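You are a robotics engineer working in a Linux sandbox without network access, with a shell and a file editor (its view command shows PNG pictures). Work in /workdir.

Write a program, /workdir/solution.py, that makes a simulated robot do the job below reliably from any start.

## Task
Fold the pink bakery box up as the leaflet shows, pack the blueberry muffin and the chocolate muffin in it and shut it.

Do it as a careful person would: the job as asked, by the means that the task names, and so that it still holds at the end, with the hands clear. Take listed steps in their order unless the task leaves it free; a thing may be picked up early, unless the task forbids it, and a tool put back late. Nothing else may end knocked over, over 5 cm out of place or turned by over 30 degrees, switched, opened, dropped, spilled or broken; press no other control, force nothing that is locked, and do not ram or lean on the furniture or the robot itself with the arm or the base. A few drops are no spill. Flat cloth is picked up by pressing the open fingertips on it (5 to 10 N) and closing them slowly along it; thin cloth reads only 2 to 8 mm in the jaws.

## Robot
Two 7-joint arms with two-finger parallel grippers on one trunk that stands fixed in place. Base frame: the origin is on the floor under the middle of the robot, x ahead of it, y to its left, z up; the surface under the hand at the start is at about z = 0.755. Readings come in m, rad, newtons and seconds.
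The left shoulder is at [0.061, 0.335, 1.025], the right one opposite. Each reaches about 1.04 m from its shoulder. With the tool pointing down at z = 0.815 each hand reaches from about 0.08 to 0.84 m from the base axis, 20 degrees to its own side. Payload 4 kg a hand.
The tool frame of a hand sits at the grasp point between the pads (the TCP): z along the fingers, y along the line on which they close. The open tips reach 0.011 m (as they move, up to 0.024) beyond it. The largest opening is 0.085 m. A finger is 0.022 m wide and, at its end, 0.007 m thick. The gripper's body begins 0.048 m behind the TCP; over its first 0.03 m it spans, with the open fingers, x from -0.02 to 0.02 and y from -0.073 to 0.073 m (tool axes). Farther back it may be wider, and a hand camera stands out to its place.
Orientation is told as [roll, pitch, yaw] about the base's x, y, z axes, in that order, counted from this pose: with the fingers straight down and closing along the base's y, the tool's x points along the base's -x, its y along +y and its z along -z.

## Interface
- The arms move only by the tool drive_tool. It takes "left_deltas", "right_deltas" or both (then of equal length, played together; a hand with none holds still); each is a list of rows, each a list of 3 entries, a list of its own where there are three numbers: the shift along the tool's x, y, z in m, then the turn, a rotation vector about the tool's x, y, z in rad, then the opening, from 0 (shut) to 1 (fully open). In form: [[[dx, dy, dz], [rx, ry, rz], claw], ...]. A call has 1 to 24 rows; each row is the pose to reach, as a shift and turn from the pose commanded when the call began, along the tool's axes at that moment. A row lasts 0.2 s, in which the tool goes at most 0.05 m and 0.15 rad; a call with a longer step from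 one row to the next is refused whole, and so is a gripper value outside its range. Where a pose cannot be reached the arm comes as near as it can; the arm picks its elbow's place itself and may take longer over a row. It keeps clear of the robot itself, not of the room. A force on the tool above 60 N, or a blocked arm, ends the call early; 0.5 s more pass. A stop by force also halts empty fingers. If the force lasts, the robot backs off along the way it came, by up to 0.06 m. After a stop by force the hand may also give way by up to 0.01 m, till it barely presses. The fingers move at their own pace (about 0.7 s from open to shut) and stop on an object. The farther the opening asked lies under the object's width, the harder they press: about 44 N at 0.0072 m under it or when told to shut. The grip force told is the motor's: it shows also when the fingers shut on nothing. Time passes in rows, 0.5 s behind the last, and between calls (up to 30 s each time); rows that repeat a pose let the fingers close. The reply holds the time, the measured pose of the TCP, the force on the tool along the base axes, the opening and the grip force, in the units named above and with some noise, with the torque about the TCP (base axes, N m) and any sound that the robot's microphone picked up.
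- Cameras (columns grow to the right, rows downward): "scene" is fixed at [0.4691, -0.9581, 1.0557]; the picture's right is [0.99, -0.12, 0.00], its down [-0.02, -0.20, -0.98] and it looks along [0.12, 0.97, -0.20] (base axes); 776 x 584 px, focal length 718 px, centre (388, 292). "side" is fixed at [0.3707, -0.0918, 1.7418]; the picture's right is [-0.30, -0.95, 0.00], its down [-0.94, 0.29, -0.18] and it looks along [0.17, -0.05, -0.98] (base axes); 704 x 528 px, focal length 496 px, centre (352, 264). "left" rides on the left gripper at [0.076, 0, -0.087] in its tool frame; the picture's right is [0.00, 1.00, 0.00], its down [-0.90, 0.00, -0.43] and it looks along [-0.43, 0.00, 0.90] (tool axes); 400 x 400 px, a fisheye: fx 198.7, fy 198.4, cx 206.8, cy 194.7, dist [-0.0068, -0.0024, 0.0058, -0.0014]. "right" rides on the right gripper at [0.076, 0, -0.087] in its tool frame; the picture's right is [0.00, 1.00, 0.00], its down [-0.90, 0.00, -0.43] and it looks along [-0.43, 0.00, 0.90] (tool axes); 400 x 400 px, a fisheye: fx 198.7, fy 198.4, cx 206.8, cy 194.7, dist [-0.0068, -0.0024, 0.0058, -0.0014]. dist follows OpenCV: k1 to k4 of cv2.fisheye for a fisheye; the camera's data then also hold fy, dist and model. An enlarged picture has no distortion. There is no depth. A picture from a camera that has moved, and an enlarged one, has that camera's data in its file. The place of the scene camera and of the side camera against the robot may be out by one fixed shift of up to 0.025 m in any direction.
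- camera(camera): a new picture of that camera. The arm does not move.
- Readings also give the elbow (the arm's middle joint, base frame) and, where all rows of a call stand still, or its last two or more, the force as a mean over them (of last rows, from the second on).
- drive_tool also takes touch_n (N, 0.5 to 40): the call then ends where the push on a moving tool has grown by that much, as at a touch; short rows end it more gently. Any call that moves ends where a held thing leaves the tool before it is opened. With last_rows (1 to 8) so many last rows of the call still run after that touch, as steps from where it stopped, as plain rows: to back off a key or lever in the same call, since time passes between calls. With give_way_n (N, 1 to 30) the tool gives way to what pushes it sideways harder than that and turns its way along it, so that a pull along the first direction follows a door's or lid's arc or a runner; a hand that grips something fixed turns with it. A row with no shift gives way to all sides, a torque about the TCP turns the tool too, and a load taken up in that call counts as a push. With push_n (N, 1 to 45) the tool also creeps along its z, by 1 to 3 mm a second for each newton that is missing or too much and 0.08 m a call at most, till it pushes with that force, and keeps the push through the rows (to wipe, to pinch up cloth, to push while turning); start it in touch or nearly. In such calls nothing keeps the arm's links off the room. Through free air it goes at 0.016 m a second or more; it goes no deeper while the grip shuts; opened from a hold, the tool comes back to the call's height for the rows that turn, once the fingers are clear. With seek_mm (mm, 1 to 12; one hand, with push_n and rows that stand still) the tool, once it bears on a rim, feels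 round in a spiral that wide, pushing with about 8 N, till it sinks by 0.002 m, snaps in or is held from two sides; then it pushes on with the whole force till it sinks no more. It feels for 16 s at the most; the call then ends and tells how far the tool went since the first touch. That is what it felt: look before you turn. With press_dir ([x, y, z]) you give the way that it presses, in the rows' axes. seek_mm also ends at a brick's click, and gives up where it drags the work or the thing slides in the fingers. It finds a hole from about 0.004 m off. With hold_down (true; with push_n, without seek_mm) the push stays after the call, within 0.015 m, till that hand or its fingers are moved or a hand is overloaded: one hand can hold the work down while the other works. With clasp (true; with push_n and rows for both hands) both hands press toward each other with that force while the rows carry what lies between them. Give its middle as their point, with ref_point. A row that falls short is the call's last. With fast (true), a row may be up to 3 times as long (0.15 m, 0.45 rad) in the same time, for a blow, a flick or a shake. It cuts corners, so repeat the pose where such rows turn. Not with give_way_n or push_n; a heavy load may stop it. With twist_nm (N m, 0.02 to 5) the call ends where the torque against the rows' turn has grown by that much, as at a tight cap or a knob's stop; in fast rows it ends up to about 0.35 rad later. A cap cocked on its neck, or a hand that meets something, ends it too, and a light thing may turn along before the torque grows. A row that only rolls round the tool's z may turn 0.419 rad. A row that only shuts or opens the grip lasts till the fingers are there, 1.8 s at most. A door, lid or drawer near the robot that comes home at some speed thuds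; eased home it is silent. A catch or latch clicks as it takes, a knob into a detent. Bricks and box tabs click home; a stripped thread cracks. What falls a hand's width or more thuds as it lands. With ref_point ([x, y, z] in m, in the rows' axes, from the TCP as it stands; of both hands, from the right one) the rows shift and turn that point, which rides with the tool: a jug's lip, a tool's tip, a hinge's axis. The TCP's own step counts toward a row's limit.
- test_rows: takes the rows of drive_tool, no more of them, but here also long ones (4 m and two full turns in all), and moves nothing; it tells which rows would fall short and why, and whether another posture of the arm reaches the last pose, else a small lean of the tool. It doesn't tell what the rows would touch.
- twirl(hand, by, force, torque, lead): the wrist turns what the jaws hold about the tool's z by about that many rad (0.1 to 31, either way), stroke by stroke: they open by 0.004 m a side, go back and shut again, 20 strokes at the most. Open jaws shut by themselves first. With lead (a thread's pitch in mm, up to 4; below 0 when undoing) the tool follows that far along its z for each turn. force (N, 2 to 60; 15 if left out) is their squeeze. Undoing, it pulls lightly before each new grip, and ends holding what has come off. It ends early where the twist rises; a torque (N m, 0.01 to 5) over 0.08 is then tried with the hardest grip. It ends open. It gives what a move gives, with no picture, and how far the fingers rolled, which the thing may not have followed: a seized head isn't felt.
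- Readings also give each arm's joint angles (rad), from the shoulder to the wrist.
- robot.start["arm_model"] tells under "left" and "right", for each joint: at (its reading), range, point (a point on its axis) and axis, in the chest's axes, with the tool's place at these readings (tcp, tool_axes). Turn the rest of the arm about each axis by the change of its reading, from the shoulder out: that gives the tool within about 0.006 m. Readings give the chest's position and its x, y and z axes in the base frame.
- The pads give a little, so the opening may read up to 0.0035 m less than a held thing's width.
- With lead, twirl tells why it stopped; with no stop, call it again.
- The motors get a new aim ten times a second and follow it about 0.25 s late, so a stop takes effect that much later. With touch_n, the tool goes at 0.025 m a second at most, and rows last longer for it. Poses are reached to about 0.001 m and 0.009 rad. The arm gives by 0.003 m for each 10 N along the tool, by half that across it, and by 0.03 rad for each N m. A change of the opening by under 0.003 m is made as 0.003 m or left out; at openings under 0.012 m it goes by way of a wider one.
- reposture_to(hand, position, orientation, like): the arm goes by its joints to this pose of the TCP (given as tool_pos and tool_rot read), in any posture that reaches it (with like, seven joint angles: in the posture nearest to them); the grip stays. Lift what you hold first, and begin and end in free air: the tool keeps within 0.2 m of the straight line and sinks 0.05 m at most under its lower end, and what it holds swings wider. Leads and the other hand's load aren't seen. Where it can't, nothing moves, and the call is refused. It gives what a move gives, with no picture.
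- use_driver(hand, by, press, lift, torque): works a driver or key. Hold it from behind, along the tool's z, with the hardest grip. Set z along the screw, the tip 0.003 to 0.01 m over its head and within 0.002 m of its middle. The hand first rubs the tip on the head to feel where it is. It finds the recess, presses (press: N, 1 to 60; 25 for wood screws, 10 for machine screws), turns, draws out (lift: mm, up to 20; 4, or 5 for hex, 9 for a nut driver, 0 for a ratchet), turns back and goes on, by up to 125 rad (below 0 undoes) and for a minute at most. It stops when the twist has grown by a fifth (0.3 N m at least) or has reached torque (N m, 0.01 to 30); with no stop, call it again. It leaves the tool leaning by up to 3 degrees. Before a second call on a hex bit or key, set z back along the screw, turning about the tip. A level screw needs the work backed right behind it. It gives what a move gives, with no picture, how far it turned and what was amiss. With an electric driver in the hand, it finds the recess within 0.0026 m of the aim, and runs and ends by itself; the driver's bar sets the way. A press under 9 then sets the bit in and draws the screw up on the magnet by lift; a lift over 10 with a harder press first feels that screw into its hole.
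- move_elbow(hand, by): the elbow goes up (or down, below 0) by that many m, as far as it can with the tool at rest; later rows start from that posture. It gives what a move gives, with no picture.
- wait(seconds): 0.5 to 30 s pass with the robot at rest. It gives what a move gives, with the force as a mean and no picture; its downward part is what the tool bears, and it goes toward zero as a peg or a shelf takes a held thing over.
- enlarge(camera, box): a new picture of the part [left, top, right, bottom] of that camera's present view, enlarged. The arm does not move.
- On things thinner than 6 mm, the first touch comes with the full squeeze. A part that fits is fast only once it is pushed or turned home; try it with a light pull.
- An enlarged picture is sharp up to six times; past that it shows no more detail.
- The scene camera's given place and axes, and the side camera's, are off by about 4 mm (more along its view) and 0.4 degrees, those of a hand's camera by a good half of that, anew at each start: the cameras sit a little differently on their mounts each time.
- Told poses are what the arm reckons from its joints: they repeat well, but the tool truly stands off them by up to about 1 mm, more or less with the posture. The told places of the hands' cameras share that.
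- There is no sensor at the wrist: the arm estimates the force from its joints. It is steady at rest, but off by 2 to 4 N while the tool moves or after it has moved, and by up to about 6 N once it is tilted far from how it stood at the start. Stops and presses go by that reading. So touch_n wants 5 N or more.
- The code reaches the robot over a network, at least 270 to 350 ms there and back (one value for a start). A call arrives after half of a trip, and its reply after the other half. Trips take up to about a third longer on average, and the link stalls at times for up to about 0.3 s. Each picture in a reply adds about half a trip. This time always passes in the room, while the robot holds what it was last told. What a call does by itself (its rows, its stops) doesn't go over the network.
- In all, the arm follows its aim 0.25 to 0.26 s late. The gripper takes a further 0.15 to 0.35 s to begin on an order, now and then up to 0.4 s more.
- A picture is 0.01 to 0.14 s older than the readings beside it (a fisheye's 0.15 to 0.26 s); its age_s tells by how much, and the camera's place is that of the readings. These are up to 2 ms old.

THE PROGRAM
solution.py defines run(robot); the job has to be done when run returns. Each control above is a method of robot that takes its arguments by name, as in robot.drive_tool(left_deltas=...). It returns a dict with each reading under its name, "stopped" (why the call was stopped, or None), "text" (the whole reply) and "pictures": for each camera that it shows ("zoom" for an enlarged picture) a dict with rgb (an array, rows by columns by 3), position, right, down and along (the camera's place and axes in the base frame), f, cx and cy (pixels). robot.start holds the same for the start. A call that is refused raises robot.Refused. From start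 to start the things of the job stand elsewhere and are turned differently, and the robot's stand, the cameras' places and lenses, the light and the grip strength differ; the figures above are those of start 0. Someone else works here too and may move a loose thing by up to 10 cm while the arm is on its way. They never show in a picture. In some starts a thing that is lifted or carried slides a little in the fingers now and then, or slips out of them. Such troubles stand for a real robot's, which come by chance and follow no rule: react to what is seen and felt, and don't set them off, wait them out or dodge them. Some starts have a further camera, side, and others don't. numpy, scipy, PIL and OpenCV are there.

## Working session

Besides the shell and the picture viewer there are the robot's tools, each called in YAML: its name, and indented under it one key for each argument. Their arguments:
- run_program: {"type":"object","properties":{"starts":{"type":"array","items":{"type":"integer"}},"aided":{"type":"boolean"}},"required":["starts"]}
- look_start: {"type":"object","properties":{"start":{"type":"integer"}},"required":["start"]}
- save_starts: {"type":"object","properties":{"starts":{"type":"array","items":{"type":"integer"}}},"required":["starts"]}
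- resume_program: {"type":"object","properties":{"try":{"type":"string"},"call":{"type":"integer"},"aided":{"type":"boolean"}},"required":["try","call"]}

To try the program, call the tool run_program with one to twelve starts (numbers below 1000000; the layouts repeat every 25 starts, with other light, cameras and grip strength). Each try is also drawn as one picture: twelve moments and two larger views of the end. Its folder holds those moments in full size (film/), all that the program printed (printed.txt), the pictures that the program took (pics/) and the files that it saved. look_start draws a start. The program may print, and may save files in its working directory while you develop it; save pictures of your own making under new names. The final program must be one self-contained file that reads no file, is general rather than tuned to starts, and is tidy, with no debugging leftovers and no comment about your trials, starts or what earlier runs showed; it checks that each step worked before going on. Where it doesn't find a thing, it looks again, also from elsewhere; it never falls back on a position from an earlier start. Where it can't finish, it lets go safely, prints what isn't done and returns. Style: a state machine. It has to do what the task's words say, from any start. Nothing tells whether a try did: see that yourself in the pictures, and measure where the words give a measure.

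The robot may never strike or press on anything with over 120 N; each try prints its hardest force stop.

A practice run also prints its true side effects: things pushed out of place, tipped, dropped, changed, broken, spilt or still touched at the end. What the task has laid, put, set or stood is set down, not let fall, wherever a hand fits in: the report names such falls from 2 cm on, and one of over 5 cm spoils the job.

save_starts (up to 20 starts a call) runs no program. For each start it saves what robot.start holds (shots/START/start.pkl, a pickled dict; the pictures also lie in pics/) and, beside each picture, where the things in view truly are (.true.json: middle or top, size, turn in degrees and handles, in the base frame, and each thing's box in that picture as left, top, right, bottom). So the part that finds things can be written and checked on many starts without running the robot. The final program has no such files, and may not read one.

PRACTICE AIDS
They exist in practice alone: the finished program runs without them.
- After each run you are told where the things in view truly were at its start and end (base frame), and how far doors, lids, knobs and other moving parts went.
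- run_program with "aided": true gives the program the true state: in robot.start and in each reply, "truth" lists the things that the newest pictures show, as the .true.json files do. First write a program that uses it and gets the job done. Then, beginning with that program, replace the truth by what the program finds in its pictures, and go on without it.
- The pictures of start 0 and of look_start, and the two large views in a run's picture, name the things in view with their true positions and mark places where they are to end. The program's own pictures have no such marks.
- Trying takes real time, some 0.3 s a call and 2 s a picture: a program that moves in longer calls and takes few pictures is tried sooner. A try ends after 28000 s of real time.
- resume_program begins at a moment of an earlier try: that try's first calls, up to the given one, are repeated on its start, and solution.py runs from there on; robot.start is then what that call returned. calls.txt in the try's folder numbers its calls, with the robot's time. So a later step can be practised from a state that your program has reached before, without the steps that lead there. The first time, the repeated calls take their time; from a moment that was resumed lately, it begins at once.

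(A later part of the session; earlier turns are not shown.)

View /workdir/pics/m_side0.png

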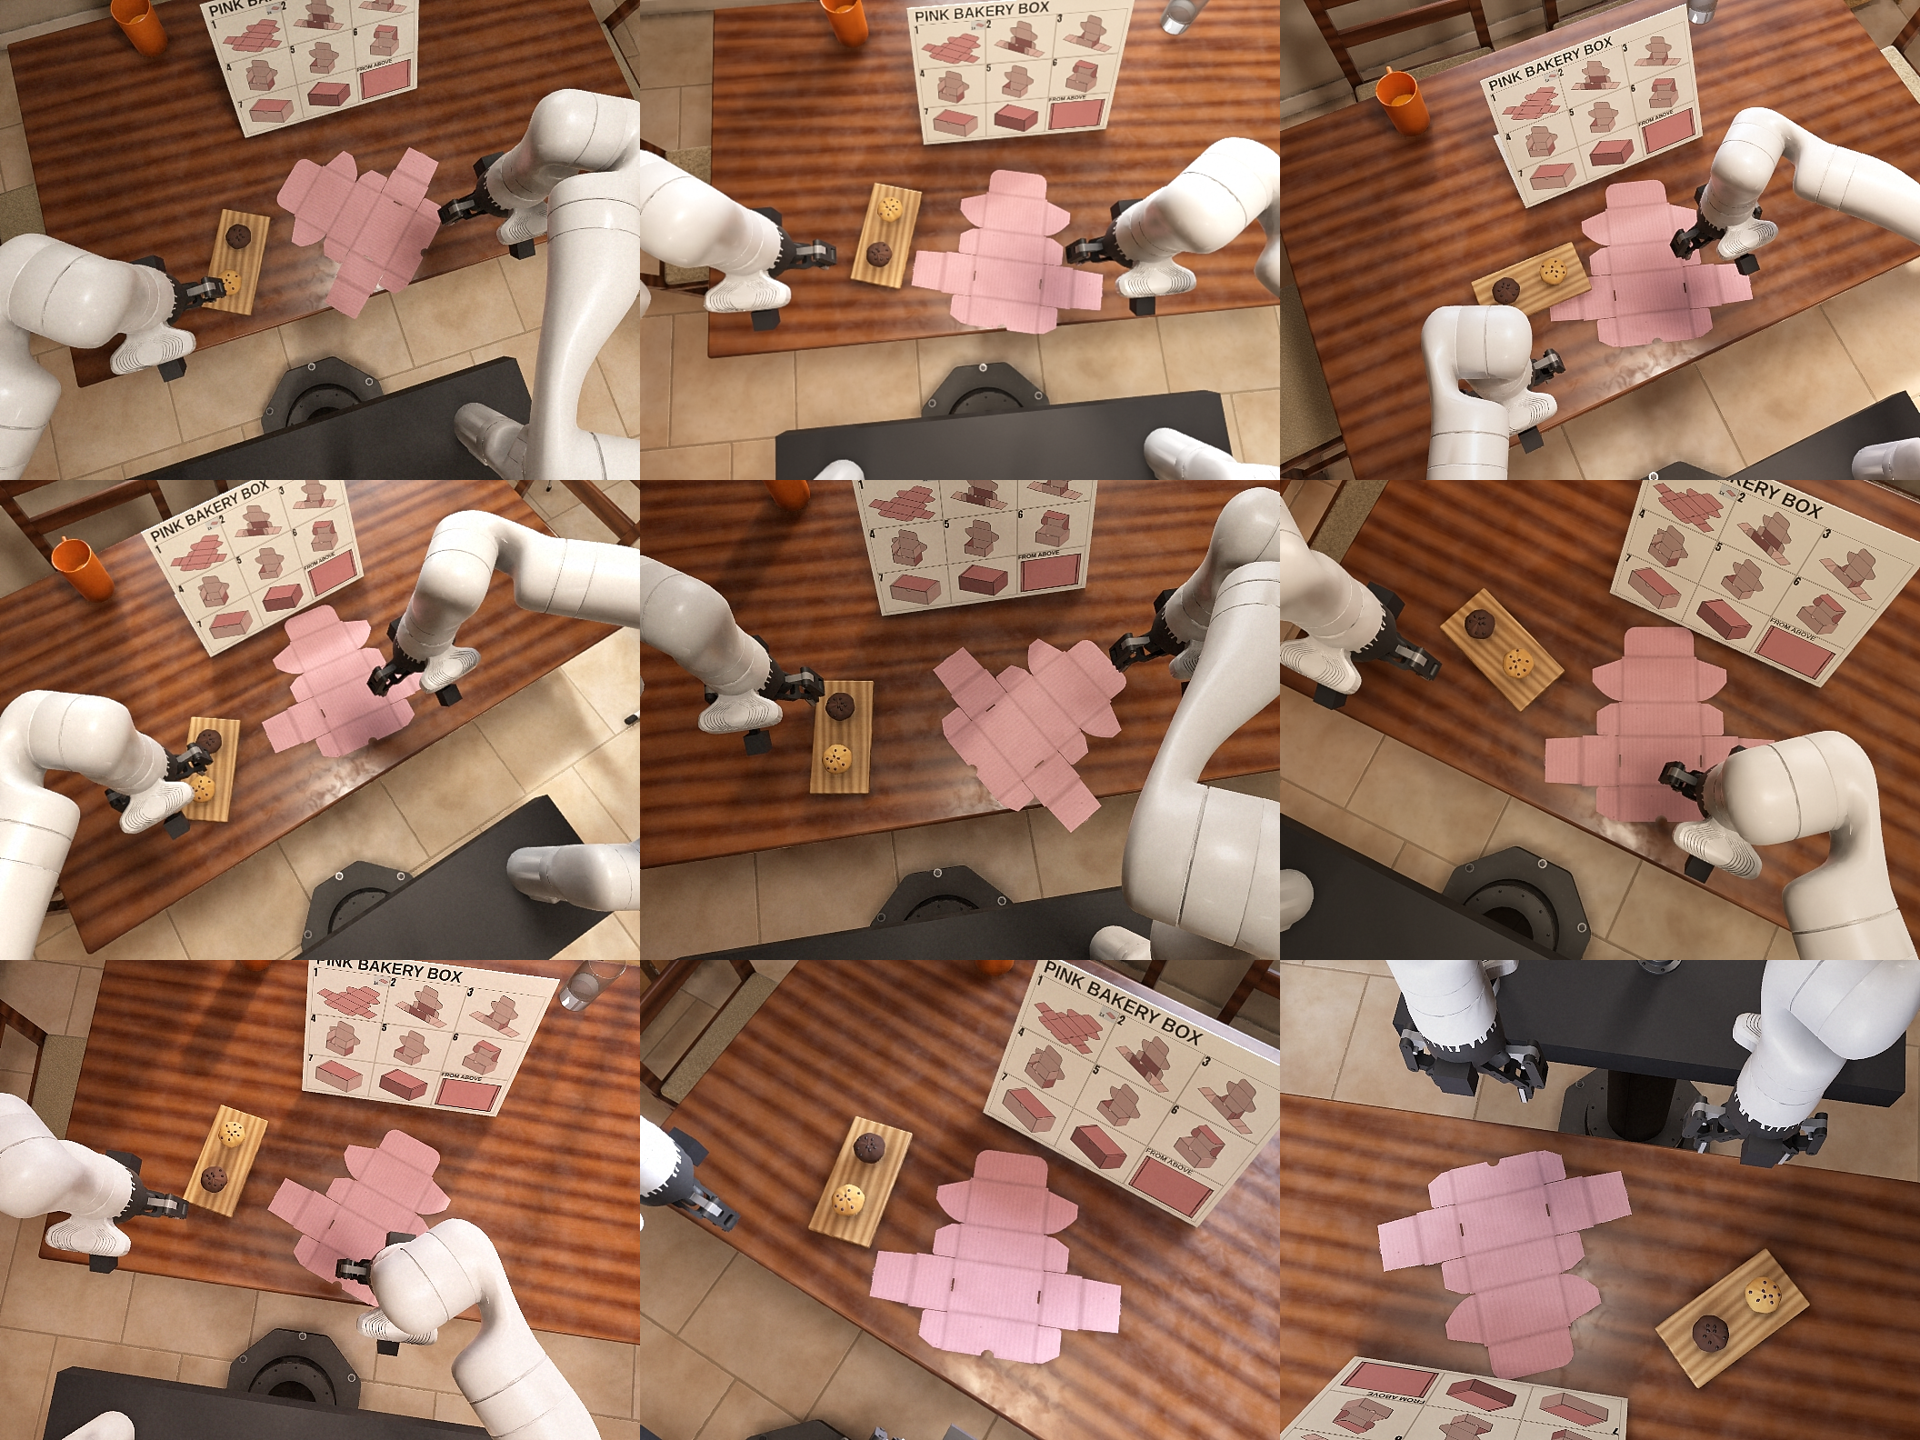

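View /workdir/pics/m_scene0.png

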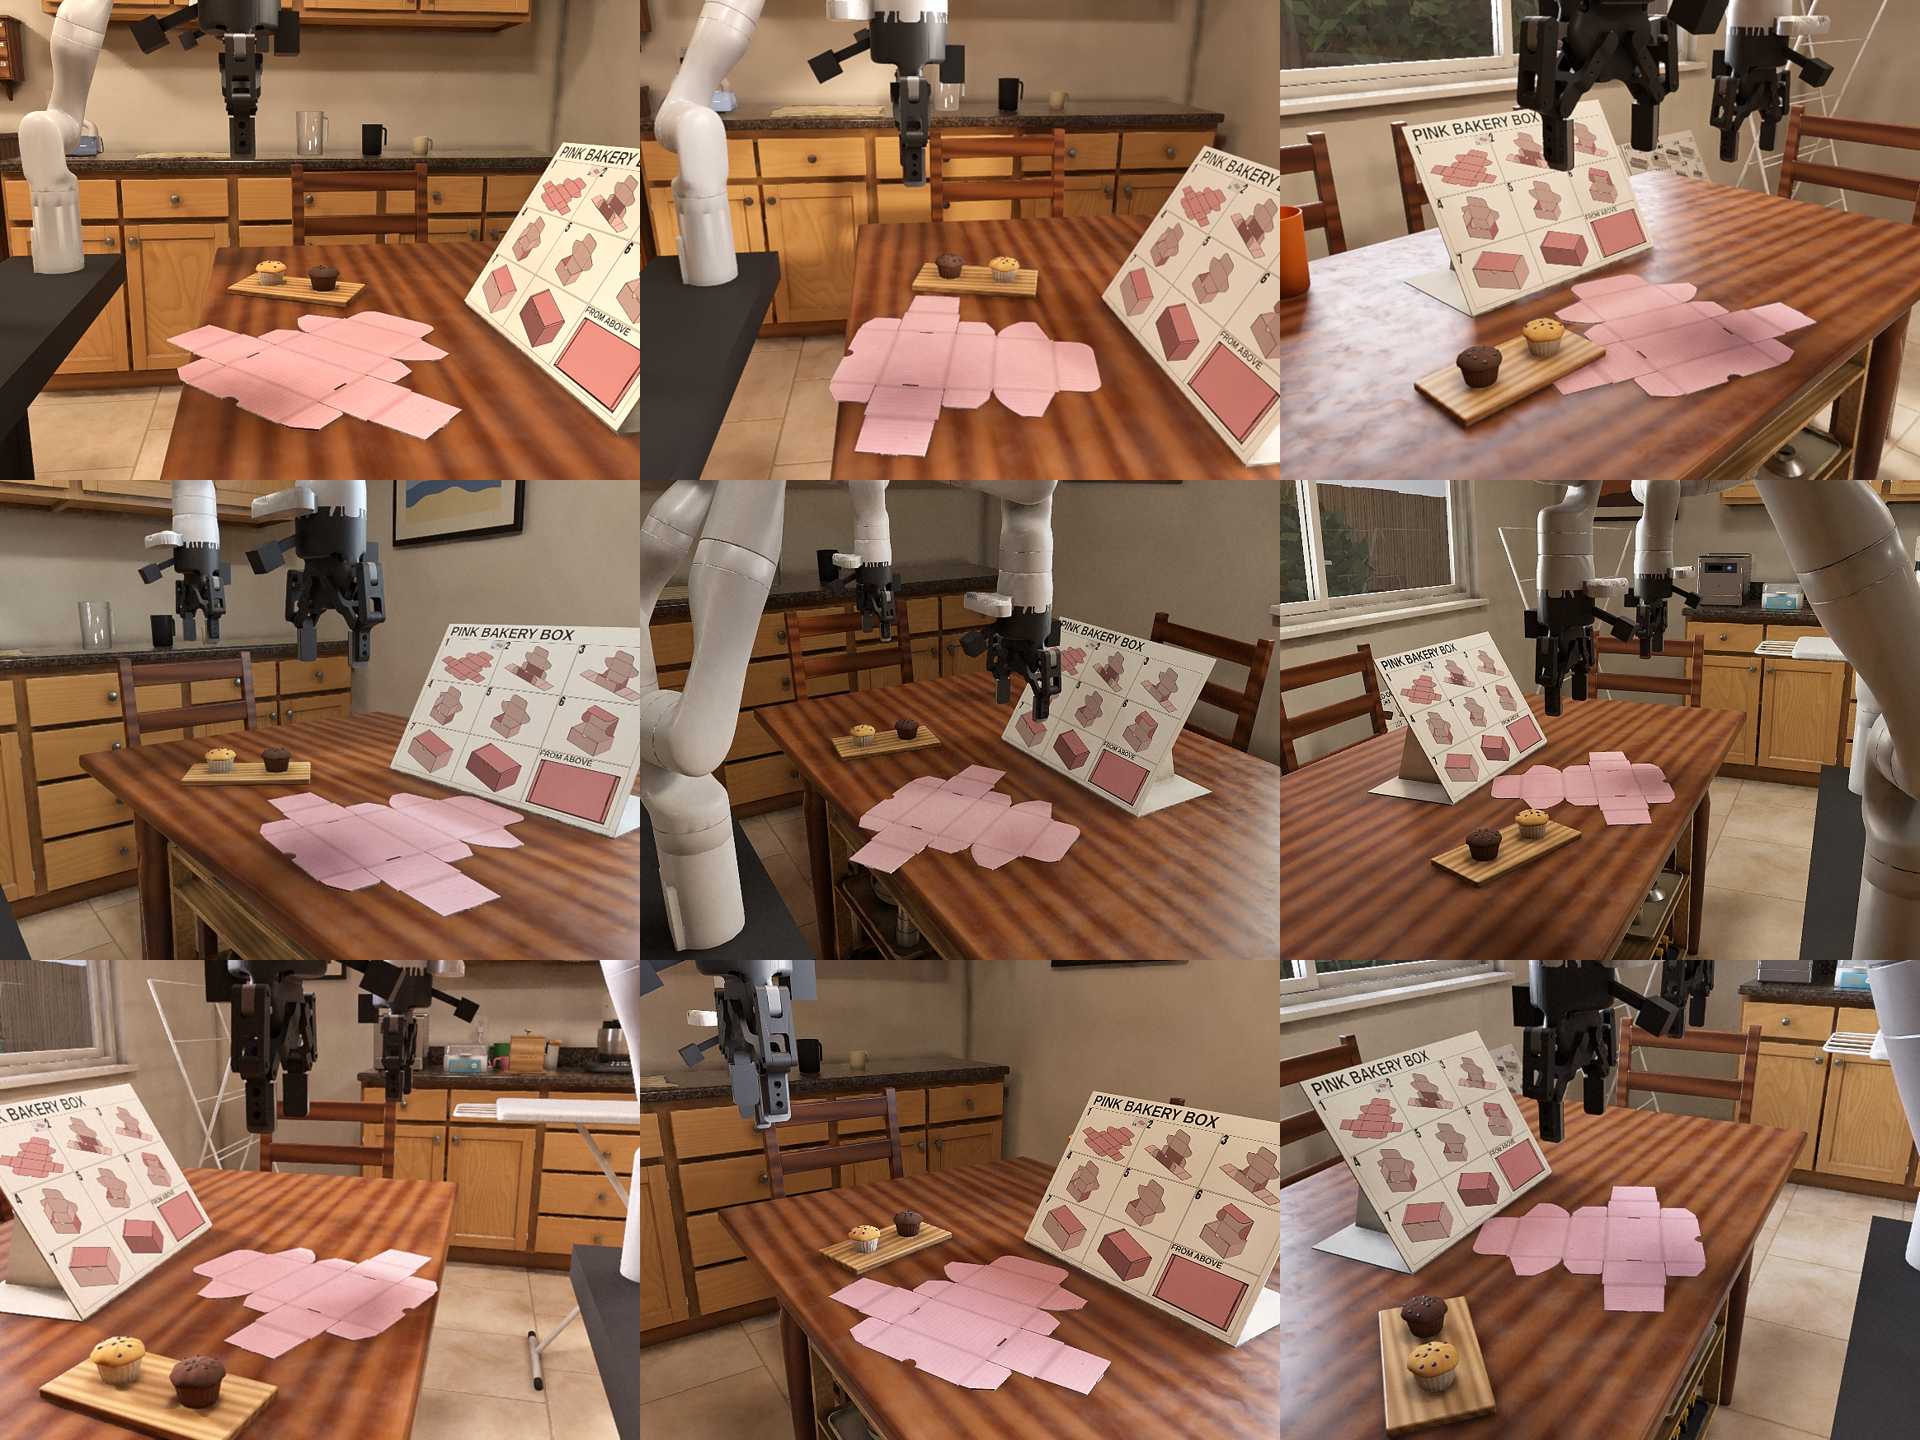

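```bash
cd /workdir; cat > solution.py <<'E'
import numpy as np, json, pickle, time
from PIL import Image
def run(robot):
    print(dir(robot))
    print(json.dumps(robot.start['truth']))
    r=robot.enlarge(camera='side', box=[285,0,555,170])
    print(r['text'], r['pictures']['zoom']['rgb'].shape)
    r=robot.enlarge(camera='side', box=[305,15,420,100])
    r=robot.enlarge(camera='side', box=[420,10,535,95])
    r=robot.enlarge(camera='side', box=[305,65,420,150])
    r=robot.enlarge(camera='side', box=[420,60,535,145])
    r=robot.drive_tool(right_deltas=[[[0,-0.04*(i+1),0],[0,0,0],1] for i in range(4)])
    print(r['text'], r.keys(), r['pictures'].keys())
    r=robot.enlarge(camera='side', box=[270,170,540,380])
    print(json.dumps(r['truth']))
    r=robot.enlarge(camera='side', box=[290,250,420,380])
    r=robot.enlarge(camera='side', box=[400,250,530,380])
    r=robot.enlarge(camera='side', box=[340,180,480,290])
E
```

```text
(no output)
```

run_program:
  starts: [1]
  aided: true

```text
start 1: the program ran to its end; ended at 7 s after 10 calls; force stops 0; side effects: none; picture: runs/003_start1/film.png
truly, at the start (base frame, m): pink bakery box middle [0.437, -0.045, 0.756], turned -103.0 degrees; blueberry muffin middle [0.607, 0.192, 0.787], turned -107.0 degrees; pink bakery box inside top [0.441, -0.046, 0.757], turned -103.0 degrees; chocolate muffin middle [0.511, 0.221, 0.787], turned -67.0 degrees; pink bakery box right outer wall middle [0.414, -0.15, 0.756], turned to -0.0 degrees (shut 90.0, open 0.0); pink bakery box right wall top middle [0.406, -0.182, 0.756], turned to -0.0 degrees (shut 90.0, open 0.0); pink bakery box right inner wall middle [0.399, -0.214, 0.756], turned to -0.0 degrees (shut 90.0, open 0.0); pink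 bakery box right back ear middle [0.488, -0.151, 0.756], turned to 0.0 degrees (shut 90.0, open 0.0); pink bakery box right front ear middle [0.346, -0.119, 0.756], turned to -0.0 degrees (shut 90.0, open 0.0); pink bakery box right lid wing middle [0.561, -0.166, 0.756], turned to 0.0 degrees (shut 90.0, open 0.0); pink bakery box back wall middle [0.51, -0.062, 0.756], turned to -0.0 degrees (shut 90.0, open 0.0); pink bakery box front wall middle [0.365, -0.029, 0.756], turned to 0.0 degrees (shut 90.0, open 0.0); pink bakery box lid middle [0.582, -0.078, 0.756], turned to -0.0 degrees (shut 90.0, open 0.0); muffin board middle [0.559, 0.207, 0.761], turned 73.0 degrees; pink bakery box left back ear middle [0.528, 0.028, 0.756], turned to 0.0 degrees (shut 90.0, open 0.0); pink bakery box left inner wall middle [0.476, 0.123, 0.756], turned to -0.0 degrees (shut 90.0, open 0.0)
truly, at the end (base frame, m): pink bakery box middle [0.437, -0.045, 0.756], turned -103.0 degrees; blueberry muffin middle [0.607, 0.192, 0.787], turned -107.0 degrees; pink bakery box inside top [0.441, -0.046, 0.757], turned -103.0 degrees; chocolate muffin middle [0.511, 0.221, 0.787], turned -67.0 degrees; pink bakery box right inner wall middle [0.399, -0.214, 0.756], turned to -0.0 degrees (shut 90.0, open 0.0); pink bakery box right wall top middle [0.406, -0.182, 0.756], turned to -0.0 degrees (shut 90.0, open 0.0); pink bakery box right outer wall middle [0.414, -0.15, 0.756], turned to -0.0 degrees (shut 90.0, open 0.0); muffin board middle [0.559, 0.207, 0.761], turned 73.0 degrees; pink bakery box right back ear middle [0.488, -0.151, 0.756], turned to 0.0 degrees (shut 90.0, open 0.0); pink bakery box right lid wing middle [0.561, -0.166, 0.756], turned to 0.0 degrees (shut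 90.0, open 0.0); pink bakery box left inner wall middle [0.476, 0.123, 0.756], turned to -0.0 degrees (shut 90.0, open 0.0); pink bakery box right front ear middle [0.346, -0.119, 0.756], turned to -0.0 degrees (shut 90.0, open 0.0); pink bakery box left wall top middle [0.468, 0.091, 0.756], turned to -0.0 degrees (shut 90.0, open 0.0); pink bakery box left outer wall middle [0.461, 0.059, 0.756], turned to -0.0 degrees (shut 90.0, open 0.0); pink bakery box back wall middle [0.51, -0.062, 0.756], turned to -0.0 degrees (shut 90.0, open 0.0); pink bakery box left front ear middle [0.387, 0.06, 0.756], turned to -0.0 degrees (shut 90.0, open 0.0)
truly, parts that move: pink bakery box right outer wall turns from 90 (shut) to 0 (open) degrees: -0 at the start, -0 to -0 on the way, -0 at the end; pink bakery box right wall top turns from 90 (shut) to 0 (open) degrees: -0 at the start, -0 to -0 on the way, -0 at the end; pink bakery box right inner wall turns from 90 (shut) to 0 (open) degrees: -0 at the start, -0 to -0 on the way, -0 at the end; pink bakery box right back ear turns from 90 (shut) to 0 (open) degrees: 0 at the start, 0 to 0 on the way, 0 at the end; pink bakery box right front ear turns from 90 (shut) to 0 (open) degrees: -0 at the start, -0 to -0 on the way, -0 at the end; pink bakery box right lid wing turns from 90 (shut) to 0 (open) degrees: 0 at the start, 0 to 0 on the way, 0 at the end; pink bakery box back wall turns from 90 (shut) to 0 (open) degrees: -0 at the start, -0 to -0 on the way, -0 at the end; pink bakery box front wall turns from 90 (shut) to 0 (open) degrees: 0 at the start, 0 to 0 on the way, 0 at the end
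"name": "pink bakery box right inner wall", "centre": [0.399, -0.214, 0.756], "handles": [[0.394, -0.236, 0.756]], "moves": "turns", "axis": [-0.98, 0.22, 0.0], "pivot": [0.406, -0.185, 0.756], "now": -0.0, "shut_open": [90.0, 0.0]}, {"name": "pink bakery box right wall top", "centre": [0.406, -0.182, 0.756], "moves": "turns", "axis": [-0.98, 0.22, 0.0], "pivot": [0.407, -0.18, 0.756], "now": -0.0, "shut_open": [90.0, 0.0]}, {"name": "pink bakery box right outer wall", "centre": [0.414, -0.15, 0.756], "moves": "turns", "axis": [-0.98, 0.22, 0.0], "pivot": [0.42, -0.119, 0.756], "now": -0.0, "shut_open": [90.0, 0.0]}, {"name": "muffin board", "centre": [0.559, 0.207, 0.761], "size": [0.11, 0.22, 0.012], "yaw": 73.0, "tilt": 0, "foot_top_z": [0.755, 0.767]}, {"name": "pink bakery box right back ear", "centre": [0.488, -0.151, 0.756], "handles": [[0.481, -0.163, 0.756]], "moves": "turns", "axis": [-0.98, 0.22, 0.0], "pivot": [0.494, -0.134, 0.756], "now": 0.0, "shut_open": [90.0, 0.0]}, {"name": "pink bakery box right lid wing", "centre": [0.561, -0.166, 0.756], "handles": [[0.563, -0.191, 0.756]], "moves": "turns", "axis": [-0.98, 0.22, 0.0], "pivot": [0.566, -0.144, 0.756], "now": 0.0, "shut_open": [90.0, 0.0]}, {"name": "pink bakery box left inner wall", "centre": [0.476, 0.123, 0.756], "handles": [[0.481, 0.146, 0.756]], "moves": "turns", "axis": [0.98, -0.22, 0.0], "pivot": [0.469, 0.094, 0.756], "now": -0.0, "shut_open": [90.0, 0.0]}, {"name": "pink bakery box right front ear", "centre": [0.346, -0.119, 0.756], "handles": [[0.347, -0.132, 0.756]], "moves": "turns", "axis": [-0.98, 0.22, 0.0], "pivot": [0.348, -0.1, 0.756], "now": -0.0, "shut_open": [90.0, 0.0]}, {"name": "pink bakery box left wall top", "centre": [0.468, 0.091, 0.756], "moves": "turns", "axis": [0.98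, -0.22, 0.0], "pivot": [0.468, 0.089, 0.756], "now": -0.0, "shut_open": [90.0, 0.0]}, {"name": "pink bakery box left outer wall", "centre": [0.461, 0.059, 0.756], "moves": "turns", "axis": [0.98, -0.22, 0.0], "pivot": [0.454, 0.028, 0.756], "now": -0.0, "shut_open": [90.0, 0.0]}, {"name": "pink bakery box back wall", "centre": [0.51, -0.062, 0.756], "moves": "turns", "axis": [-0.22, -0.98, 0.0], "pivot": [0.48, -0.055, 0.756], "now": -0.0, "shut_open": [90.0, 0.0]}, {"name": "pink bakery box left front ear", "centre": [0.387, 0.06, 0.756], "handles": [[0.393, 0.072, 0.756]], "moves": "turns", "axis": [0.98, -0.22, 0.0], "pivot": [0.38, 0.043, 0.756], "now": -0.0, "shut_open": [90.0, 0.0]}]
```

```bash
cd /workdir/runs/003_start1; ls -R . ; head -c 900 printed.txt; cat calls.txt; grep -v '^\[{' printed.txt | tail -30 | cut -c1-400
```

```text
.:
calls.txt
film
film.png
pics
printed.txt
solution.py

./film:
00_0s.png
01_0s.png
02_0s.png
03_5s.png
04_5s.png
05_5s.png
06_5s.png
07_5s.png
08_5s.png
09_7s.png
10_7s.png
11_7s.png

./pics:
000_left.json
000_left.png
000_right.json
000_right.png
000_scene.json
000_scene.png
000_side.json
000_side.png
001_zoom.json
001_zoom.png
002_zoom.json
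002_zoom.png
003_zoom.json
003_zoom.png
004_zoom.json
004_zoom.png
005_zoom.json
005_zoom.png
007_zoom.json
007_zoom.png
009_zoom.json
009_zoom.png
010_zoom.json
010_zoom.png
011_zoom.json
011_zoom.png
['Refused', '__class__', '__copy__', '__deepcopy__', '__delattr__', '__dict__', '__dir__', '__doc__', '__eq__', '__firstlineno__', '__format__', '__ge__', '__getattr__', '__getattribute__', '__getstate__', '__gt__', '__hash__', '__init__', '__init_subclass__', '__le__', '__lt__', '__module__', '__ne__', '__new__', '__reduce__', '__reduce_ex__', '__repr__', '__setattr__', '__sizeof__', '__static_attributes__', '__str__', '__subclasshook__', '__weakref__', '_answer', '_n', 'start']
[{"name": "pink bakery box", "centre": [0.437, -0.045, 0.756], "size": [0.151, 0.087, 0.002], "yaw": -103.0, "tilt": 0, "foot_top_z": [0.755, 0.757]}, {"name": "blueberry muffin", "centre": [0.607, 0.192, 0.787], "size": [0.054, 0.054, 0.04], "yaw": -107.0, "tilt": 0, "foot_top_z": [0.767, 0.806]}, {"name": "pink bakery box inside", "top": [0.441, -0.046, 0.757], "size": [0.112, 0.061], "yaw": -103.0}, {"name": 1 0.2 s enlarge
2 0.7 s enlarge
3 1.2 s enlarge
4 1.8 s enlarge
5 2.2 s enlarge
6 4.8 s drive_tool
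7 5.1 s enlarge
8 5.6 s enlarge
9 6.1 s enlarge
10 6.5 s enlarge
['Refused', '__class__', '__copy__', '__deepcopy__', '__delattr__', '__dict__', '__dir__', '__doc__', '__eq__', '__firstlineno__', '__format__', '__ge__', '__getattr__', '__getattribute__', '__getstate__', '__gt__', '__hash__', '__init__', '__init_subclass__', '__le__', '__lt__', '__module__', '__ne__', '__new__', '__reduce__', '__reduce_ex__', '__repr__', '__setattr__', '__sizeof__', '__static_at
2.61 times; it has an f, cx and cy of its own (528, 704, 3)
time_s: 4.8
left_tool_pos: [0.4521, 0.302, 1.0848]
left_tool_rot: [0.0, -0.002, 0.002]
left_contact_force: [0.0, 0.3, -0.4]
left_ft_torque: [-0.04, 0.07, 0.02]
left_width: 0.0852
left_grasp_force: 0.0
left_joint angles: [-0.801, 0.527, -1.424, 1.489, 0.522, 1.567, 2.538]
left_elbow: [0.1959, 0.486, 1.392]
right_tool_pos: [0.4276, -0.3287, 1.0583]
right_tool_rot: [0.0, 0.0, 0.0]
right_contact_force: [-0.2, 0.0, -1.3]
right_ft_torque: [0.06, -0.07, 0.06]
right_width: 0.0852
right_grasp_force: 0.0
right_joint angles: [-0.571, 0.206, -0.696, 1.641, 0.134, 1.344, 2.997]
right_elbow: [0.125, -0.3798, 1.4381]
right joints allow a turn about the tool's z of: [6.109, -1.047]
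chest position: [-0.0001, 0.0, 1.0248]
chest axes: [[1.0, 0.0, 0.0], [0.0, 1.0, 0.0], [0.0, 0.0, 1.0]] dict_keys(['stopped', 'text', 'time_s', 'left_tool_pos', 'left_tool_rot', 'left_contact_force', 'left_ft_torque', 'left_width', 'left_grasp_force', 'left_joint angles', 'left_elbow', 'right_tool_pos', 'right_tool_rot', 'right_contact_force', 'right_ft_torque', 'right_width', 'right_grasp_force', 'right_joint angles', 'right_elbow', "r
```

View /workdir/runs/003_start1/pics/001_zoom.png

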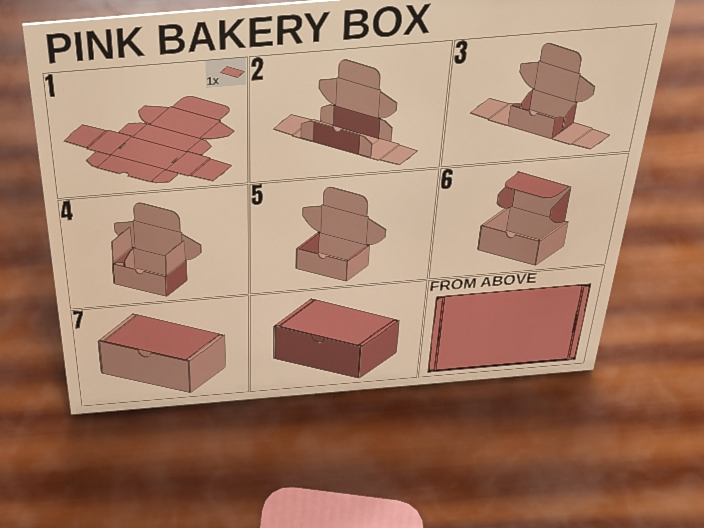

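```bash
cd /workdir/runs/003_start1/pics; python3 -c "
from PIL import Image
W=Image.new('RGB',(1408,1056))
for i,n in enumerate(['002','003','004','005']):
    W.paste(Image.open(n+'_zoom.png'),((i%2)*704,(i//2)*528))
W.save('/workdir/pics/leaf.png')
W=Image.new('RGB',(1408,1056))
for i,n in enumerate(['007','011','009','010']):
    W.paste(Image.open(n+'_zoom.png'),((i%2)*704,(i//2)*528))
W.save('/workdir/pics/blank.png')
"
```

```text
(no output)
```

View /workdir/pics/leaf.png

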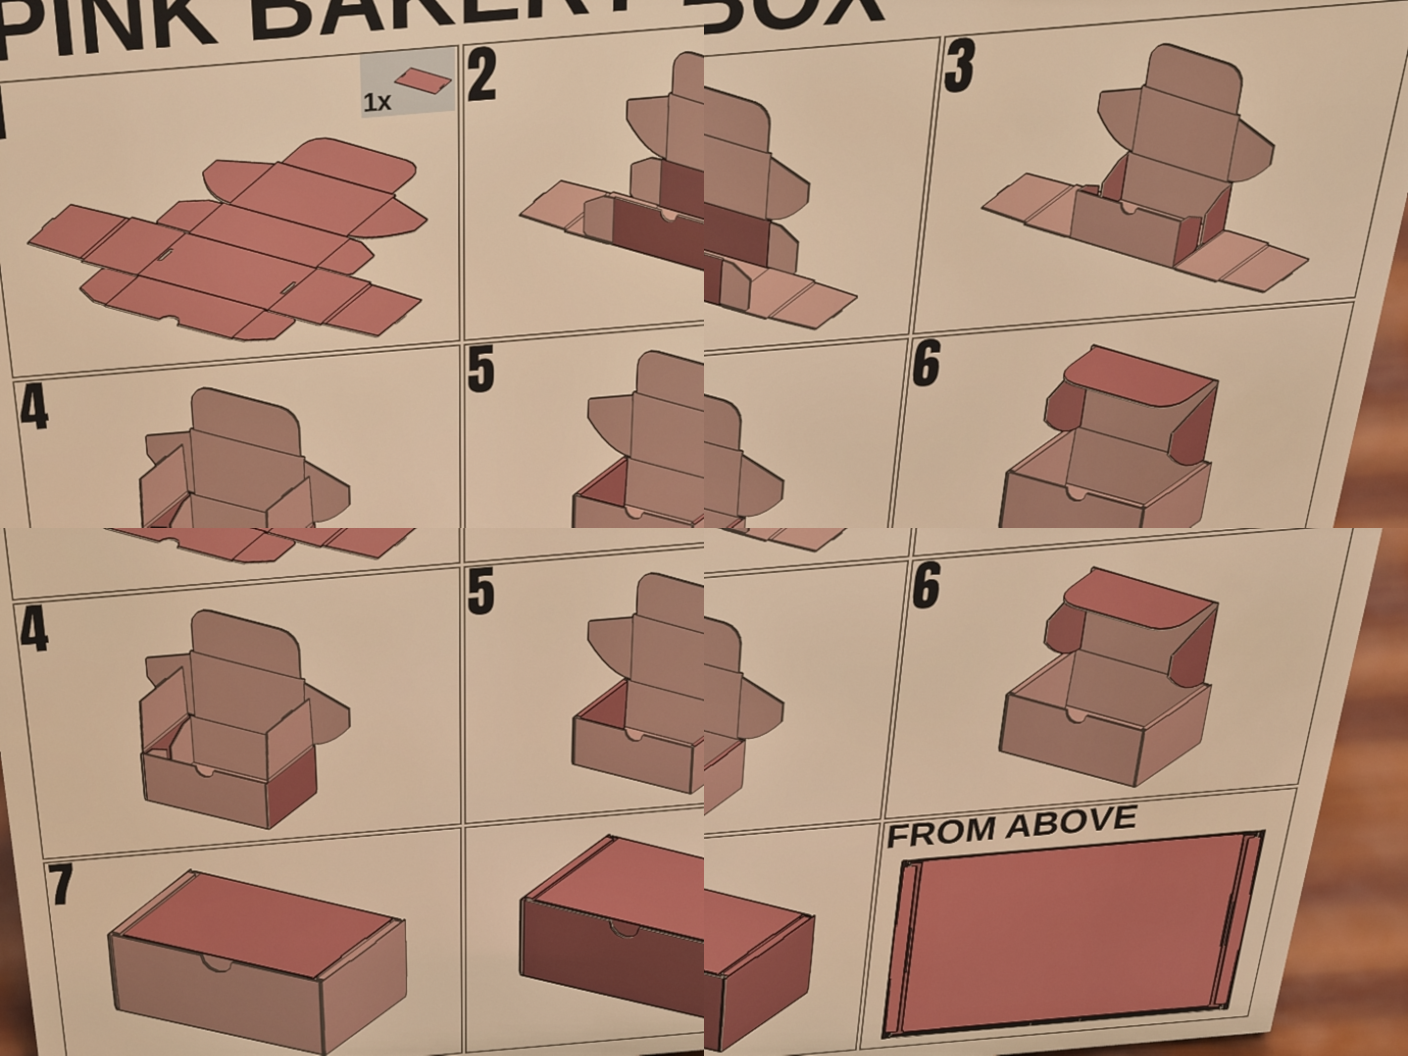

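View /workdir/pics/blank.png

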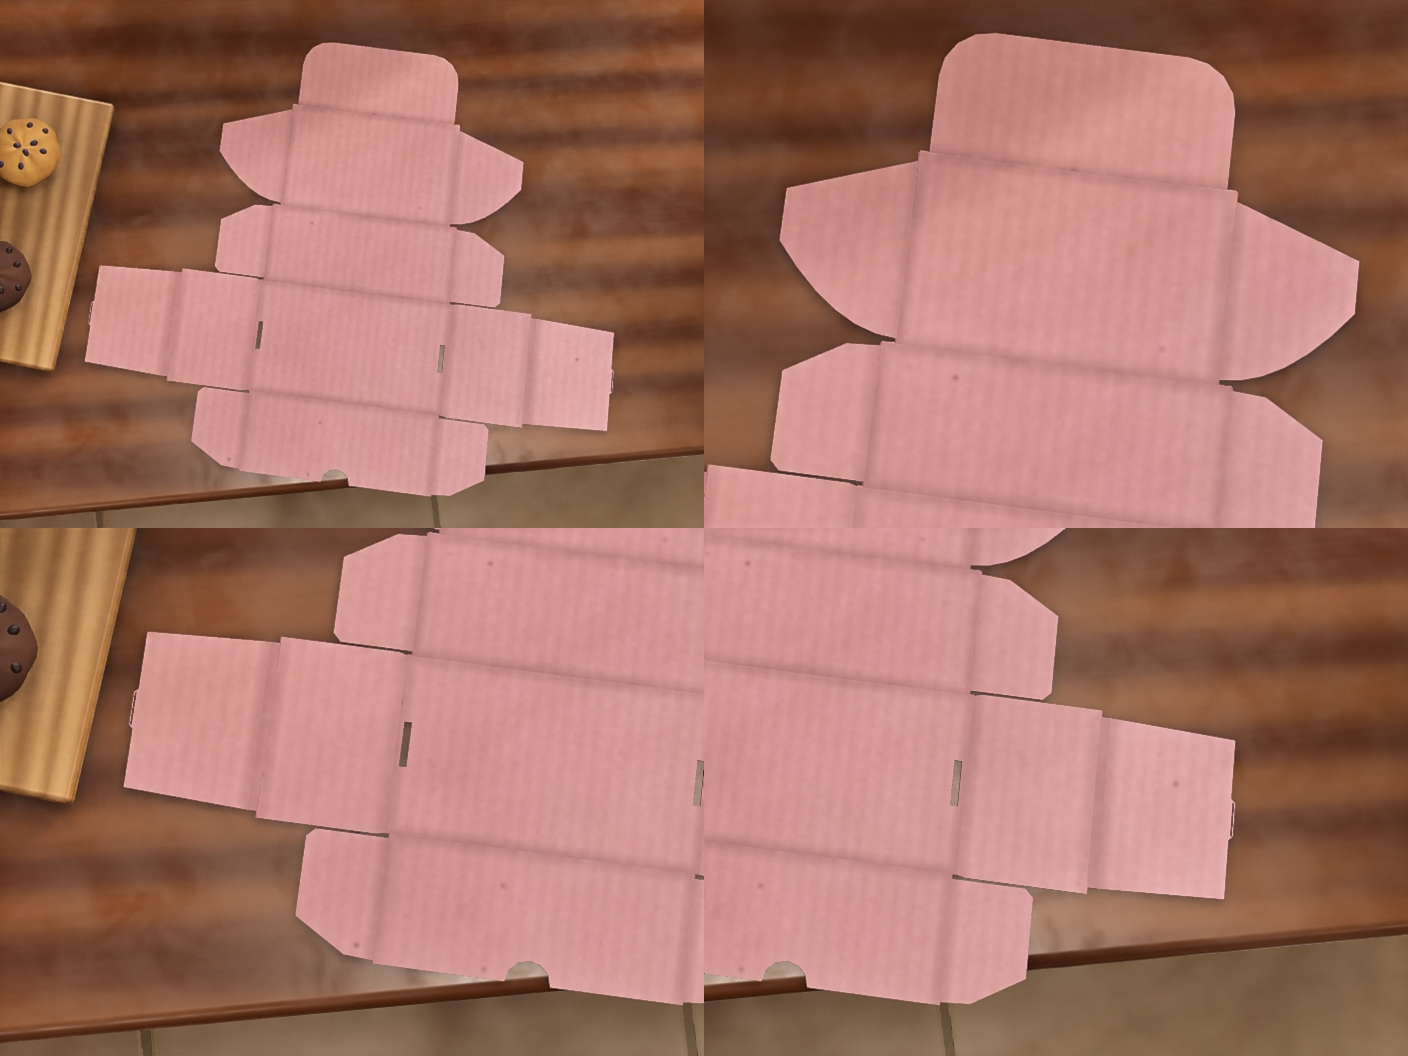

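```bash
cd /workdir; cat > geo.py <<'E'
import json,sys,glob,pickle
import numpy as np
from collections import defaultdict
A=defaultdict(list)
for s in range(40):
    T={}
    for f in sorted(glob.glob(f'shots/{s}/pics/*.true.json')):
        for t in json.load(open(f))['things']:
            T[t['name']]=t
    b=T['pink bakery box'];c=np.array(b['centre'][:2]);y=np.radians(b['yaw'])
    R=np.array([[np.cos(y),np.sin(y)],[-np.sin(y),np.cos(y)]])
    for n,t in T.items():
        if 'pivot' in t:
            A[n+' pivot'].append(R@(np.array(t['pivot'][:2])-c))
            A[n+' centre'].append(R@(np.array(t['centre'][:2])-c))
            A[n+' axis'].append(R@(np.array(t['axis'][:2]))/1000)
            if 'handles' in t: A[n+' handle'].append(R@(np.array(t['handles'][0][:2])-c))
        if 'inside' in n: A[n].append(R@(np.array(t['top'][:2])-c))
for n in sorted(A): print(n[16:].ljust(30),len(A[n]),np.round(np.mean(A[n],0)*1000,2),np.round(np.std(A[n],0)*1000,1))
E
python3 geo.py; cat runs/003_start1/pics/007_zoom.json
```

```text
back wall axis                 39 [ 1. -0.] [0. 0.]
back wall centre               39 [4.000e-02 7.476e+01] [0.5 0.4]
back wall pivot                39 [-3.000e-02  4.357e+01] [0.4 0.4]
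front wall axis                37 [-1.  0.] [0. 0.]
front wall centre              37 [-2.000e-02 -7.401e+01] [0.6 0.4]
front wall pivot               37 [-3.000e-02 -4.341e+01] [0.5 0.5]
inside                         40 [-0.02  4.02] [0.4 0.4]
left back ear axis             31 [0. 1.] [0. 0.]
left back ear centre           31 [-91.99  72.67] [0.5 0.6]
left back ear handle           31 [-104.69   69.17] [0.5 0.6]
left back ear pivot            31 [-73.38  75.2 ] [0.5 0.5]
left front ear axis            28 [0. 1.] [0. 0.]
left front ear centre          28 [-92.2  -72.42] [0.4 0.5]
left front ear handle          28 [-104.99  -68.86] [0.4 0.4]
left front ear pivot           28 [-73.5  -74.88] [0.3 0.6]
left inner wall axis           19 [-0.  1.] [0. 0.]
left inner wall centre         19 [-1.7288e+02 -1.0000e-02] [0.4 0.7]
left inner wall handle         19 [-195.84   -0.23] [0.3 1. ]
left inner wall pivot          19 [-1.4268e+02 -5.0000e-02] [0.3 0.7]
left lid wing axis             12 [0. 1.] [0. 0.]
left lid wing centre           12 [-90.07 147.83] [0.8 0.5]
left lid wing handle           12 [-113.43  155.54] [1.  0.8]
left lid wing pivot            12 [-67.4  147.09] [0.9 0.6]
left outer wall axis           29 [0. 1.] [0. 0.]
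left outer wall centre         29 [-106.92    0.2 ] [0.4 0.6]
left outer wall pivot          29 [-75.76   0.09] [0.4 0.5]
left wall top axis             23 [0. 1.] [0. 0.]
left wall top centre           23 [-1.4036e+02  1.2000e-01] [0.3 0.7]
left wall top pivot            23 [-1.3764e+02 -1.0000e-01] [0.4 0.8]
lid axis                       18 [1. 0.] [0. 0.]
lid centre                     18 [5.0000e-02 1.4795e+02] [0.8 0.6]
lid pivot                      18 [  0.   105.43] [0.7 0.4]
right back ear axis            34 [-0. -1.] [0. 0.]
right back ear centre          34 [92.22 72.5 ] [0.5 0.7]
right back ear handle          34 [105.06  68.94] [0.5 0.6]
right back ear pivot           34 [73.61 74.97] [0.6 0.6]
right front ear axis           38 [-0. -1.] [0. 0.]
right front ear centre         38 [ 92.16 -72.66] [0.4 0.6]
right front ear handle         38 [104.93 -69.  ] [0.5 0.7]
right front ear pivot          38 [ 73.48 -74.95] [0.5 0.5]
right inner wall axis          32 [-0. -1.] [0. 0.]
right inner wall centre        32 [172.97  -0.2 ] [0.4 0.9]
right inner wall handle        32 [ 1.9593e+02 -1.8000e-01] [0.5 1.1]
right inner wall pivot         32 [ 1.4259e+02 -9.0000e-02] [0.5 0.9]
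right lid wing axis            22 [-0. -1.] [0. 0.]
right lid wing centre          22 [ 90.51 147.68] [0.8 0.6]
right lid wing handle          22 [113.67 155.06] [0.7 0.7]
right lid wing pivot           22 [ 67.77 147.05] [0.8 0.6]
right outer wall axis          39 [-0. -1.] [0. 0.]
right outer wall centre        39 [ 1.07e+02 -9.00e-02] [0.4 0.8]
right outer wall pivot         39 [75.85 -0.12] [0.4 0.6]
right wall top axis            36 [-0. -1.] [0. 0.]
right wall top centre          36 [ 1.4024e+02 -9.0000e-02] [0.4 0.8]
right wall top pivot           36 [ 1.3772e+02 -2.0000e-02] [0.4 0.8]
tuck flap axis                 9 [ 1. -0.] [0. 0.]
tuck flap centre               9 [  0.4  217.97] [1.4 0.4]
tuck flap handle               9 [  0.38 238.  ] [1.  0.3]
tuck flap pivot                9 [  0.34 190.06] [1.  0.3]
{"position": [0.3369, 0.065, 1.7634], "right": [-0.0961, -0.9954, 0.0], "down": [-0.9737, 0.094, -0.2075], "along": [0.2065, -0.0199, -0.9782], "f": 1296.4, "cx": 218.7, "cy": 236.3, "age_s": 0.045}
```

```bash
cd /workdir; cat > rect0.py <<'E'
import json,numpy as np,cv2
def rect(png,c,yaw,z=0.7566,ppm=3.5,u0=-215,u1=215,v0=-115,v1=260):
    cam=json.load(open(png[:-4]+'.json'));im=cv2.imread(png)
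    U,V=np.meshgrid(np.arange(u0,u1,1/ppm),np.arange(v1,v0,-1/ppm))
    y=np.radians(yaw)
    X=c[0]+(U*np.cos(y)-V*np.sin(y))/1000;Y=c[1]+(U*np.sin(y)+V*np.cos(y))/1000
    P=np.stack([X,Y,np.full_like(X,z)],-1)-cam['position']
    d=P@np.array(cam['along'])
    mx=cam['cx']+cam['f']*(P@np.array(cam['right']))/d;my=cam['cy']+cam['f']*(P@np.array(cam['down']))/d
    return cv2.remap(im,mx.astype('f4')-.5,my.astype('f4')-.5,cv2.INTER_CUBIC)
if __name__=='__main__':
    o=rect('runs/003_start1/pics/007_zoom.png',[0.437,-0.045],-103)
    cv2.imwrite('pics/r.png',o)
E
python3 rect0.py
```

```text
(no output)
```

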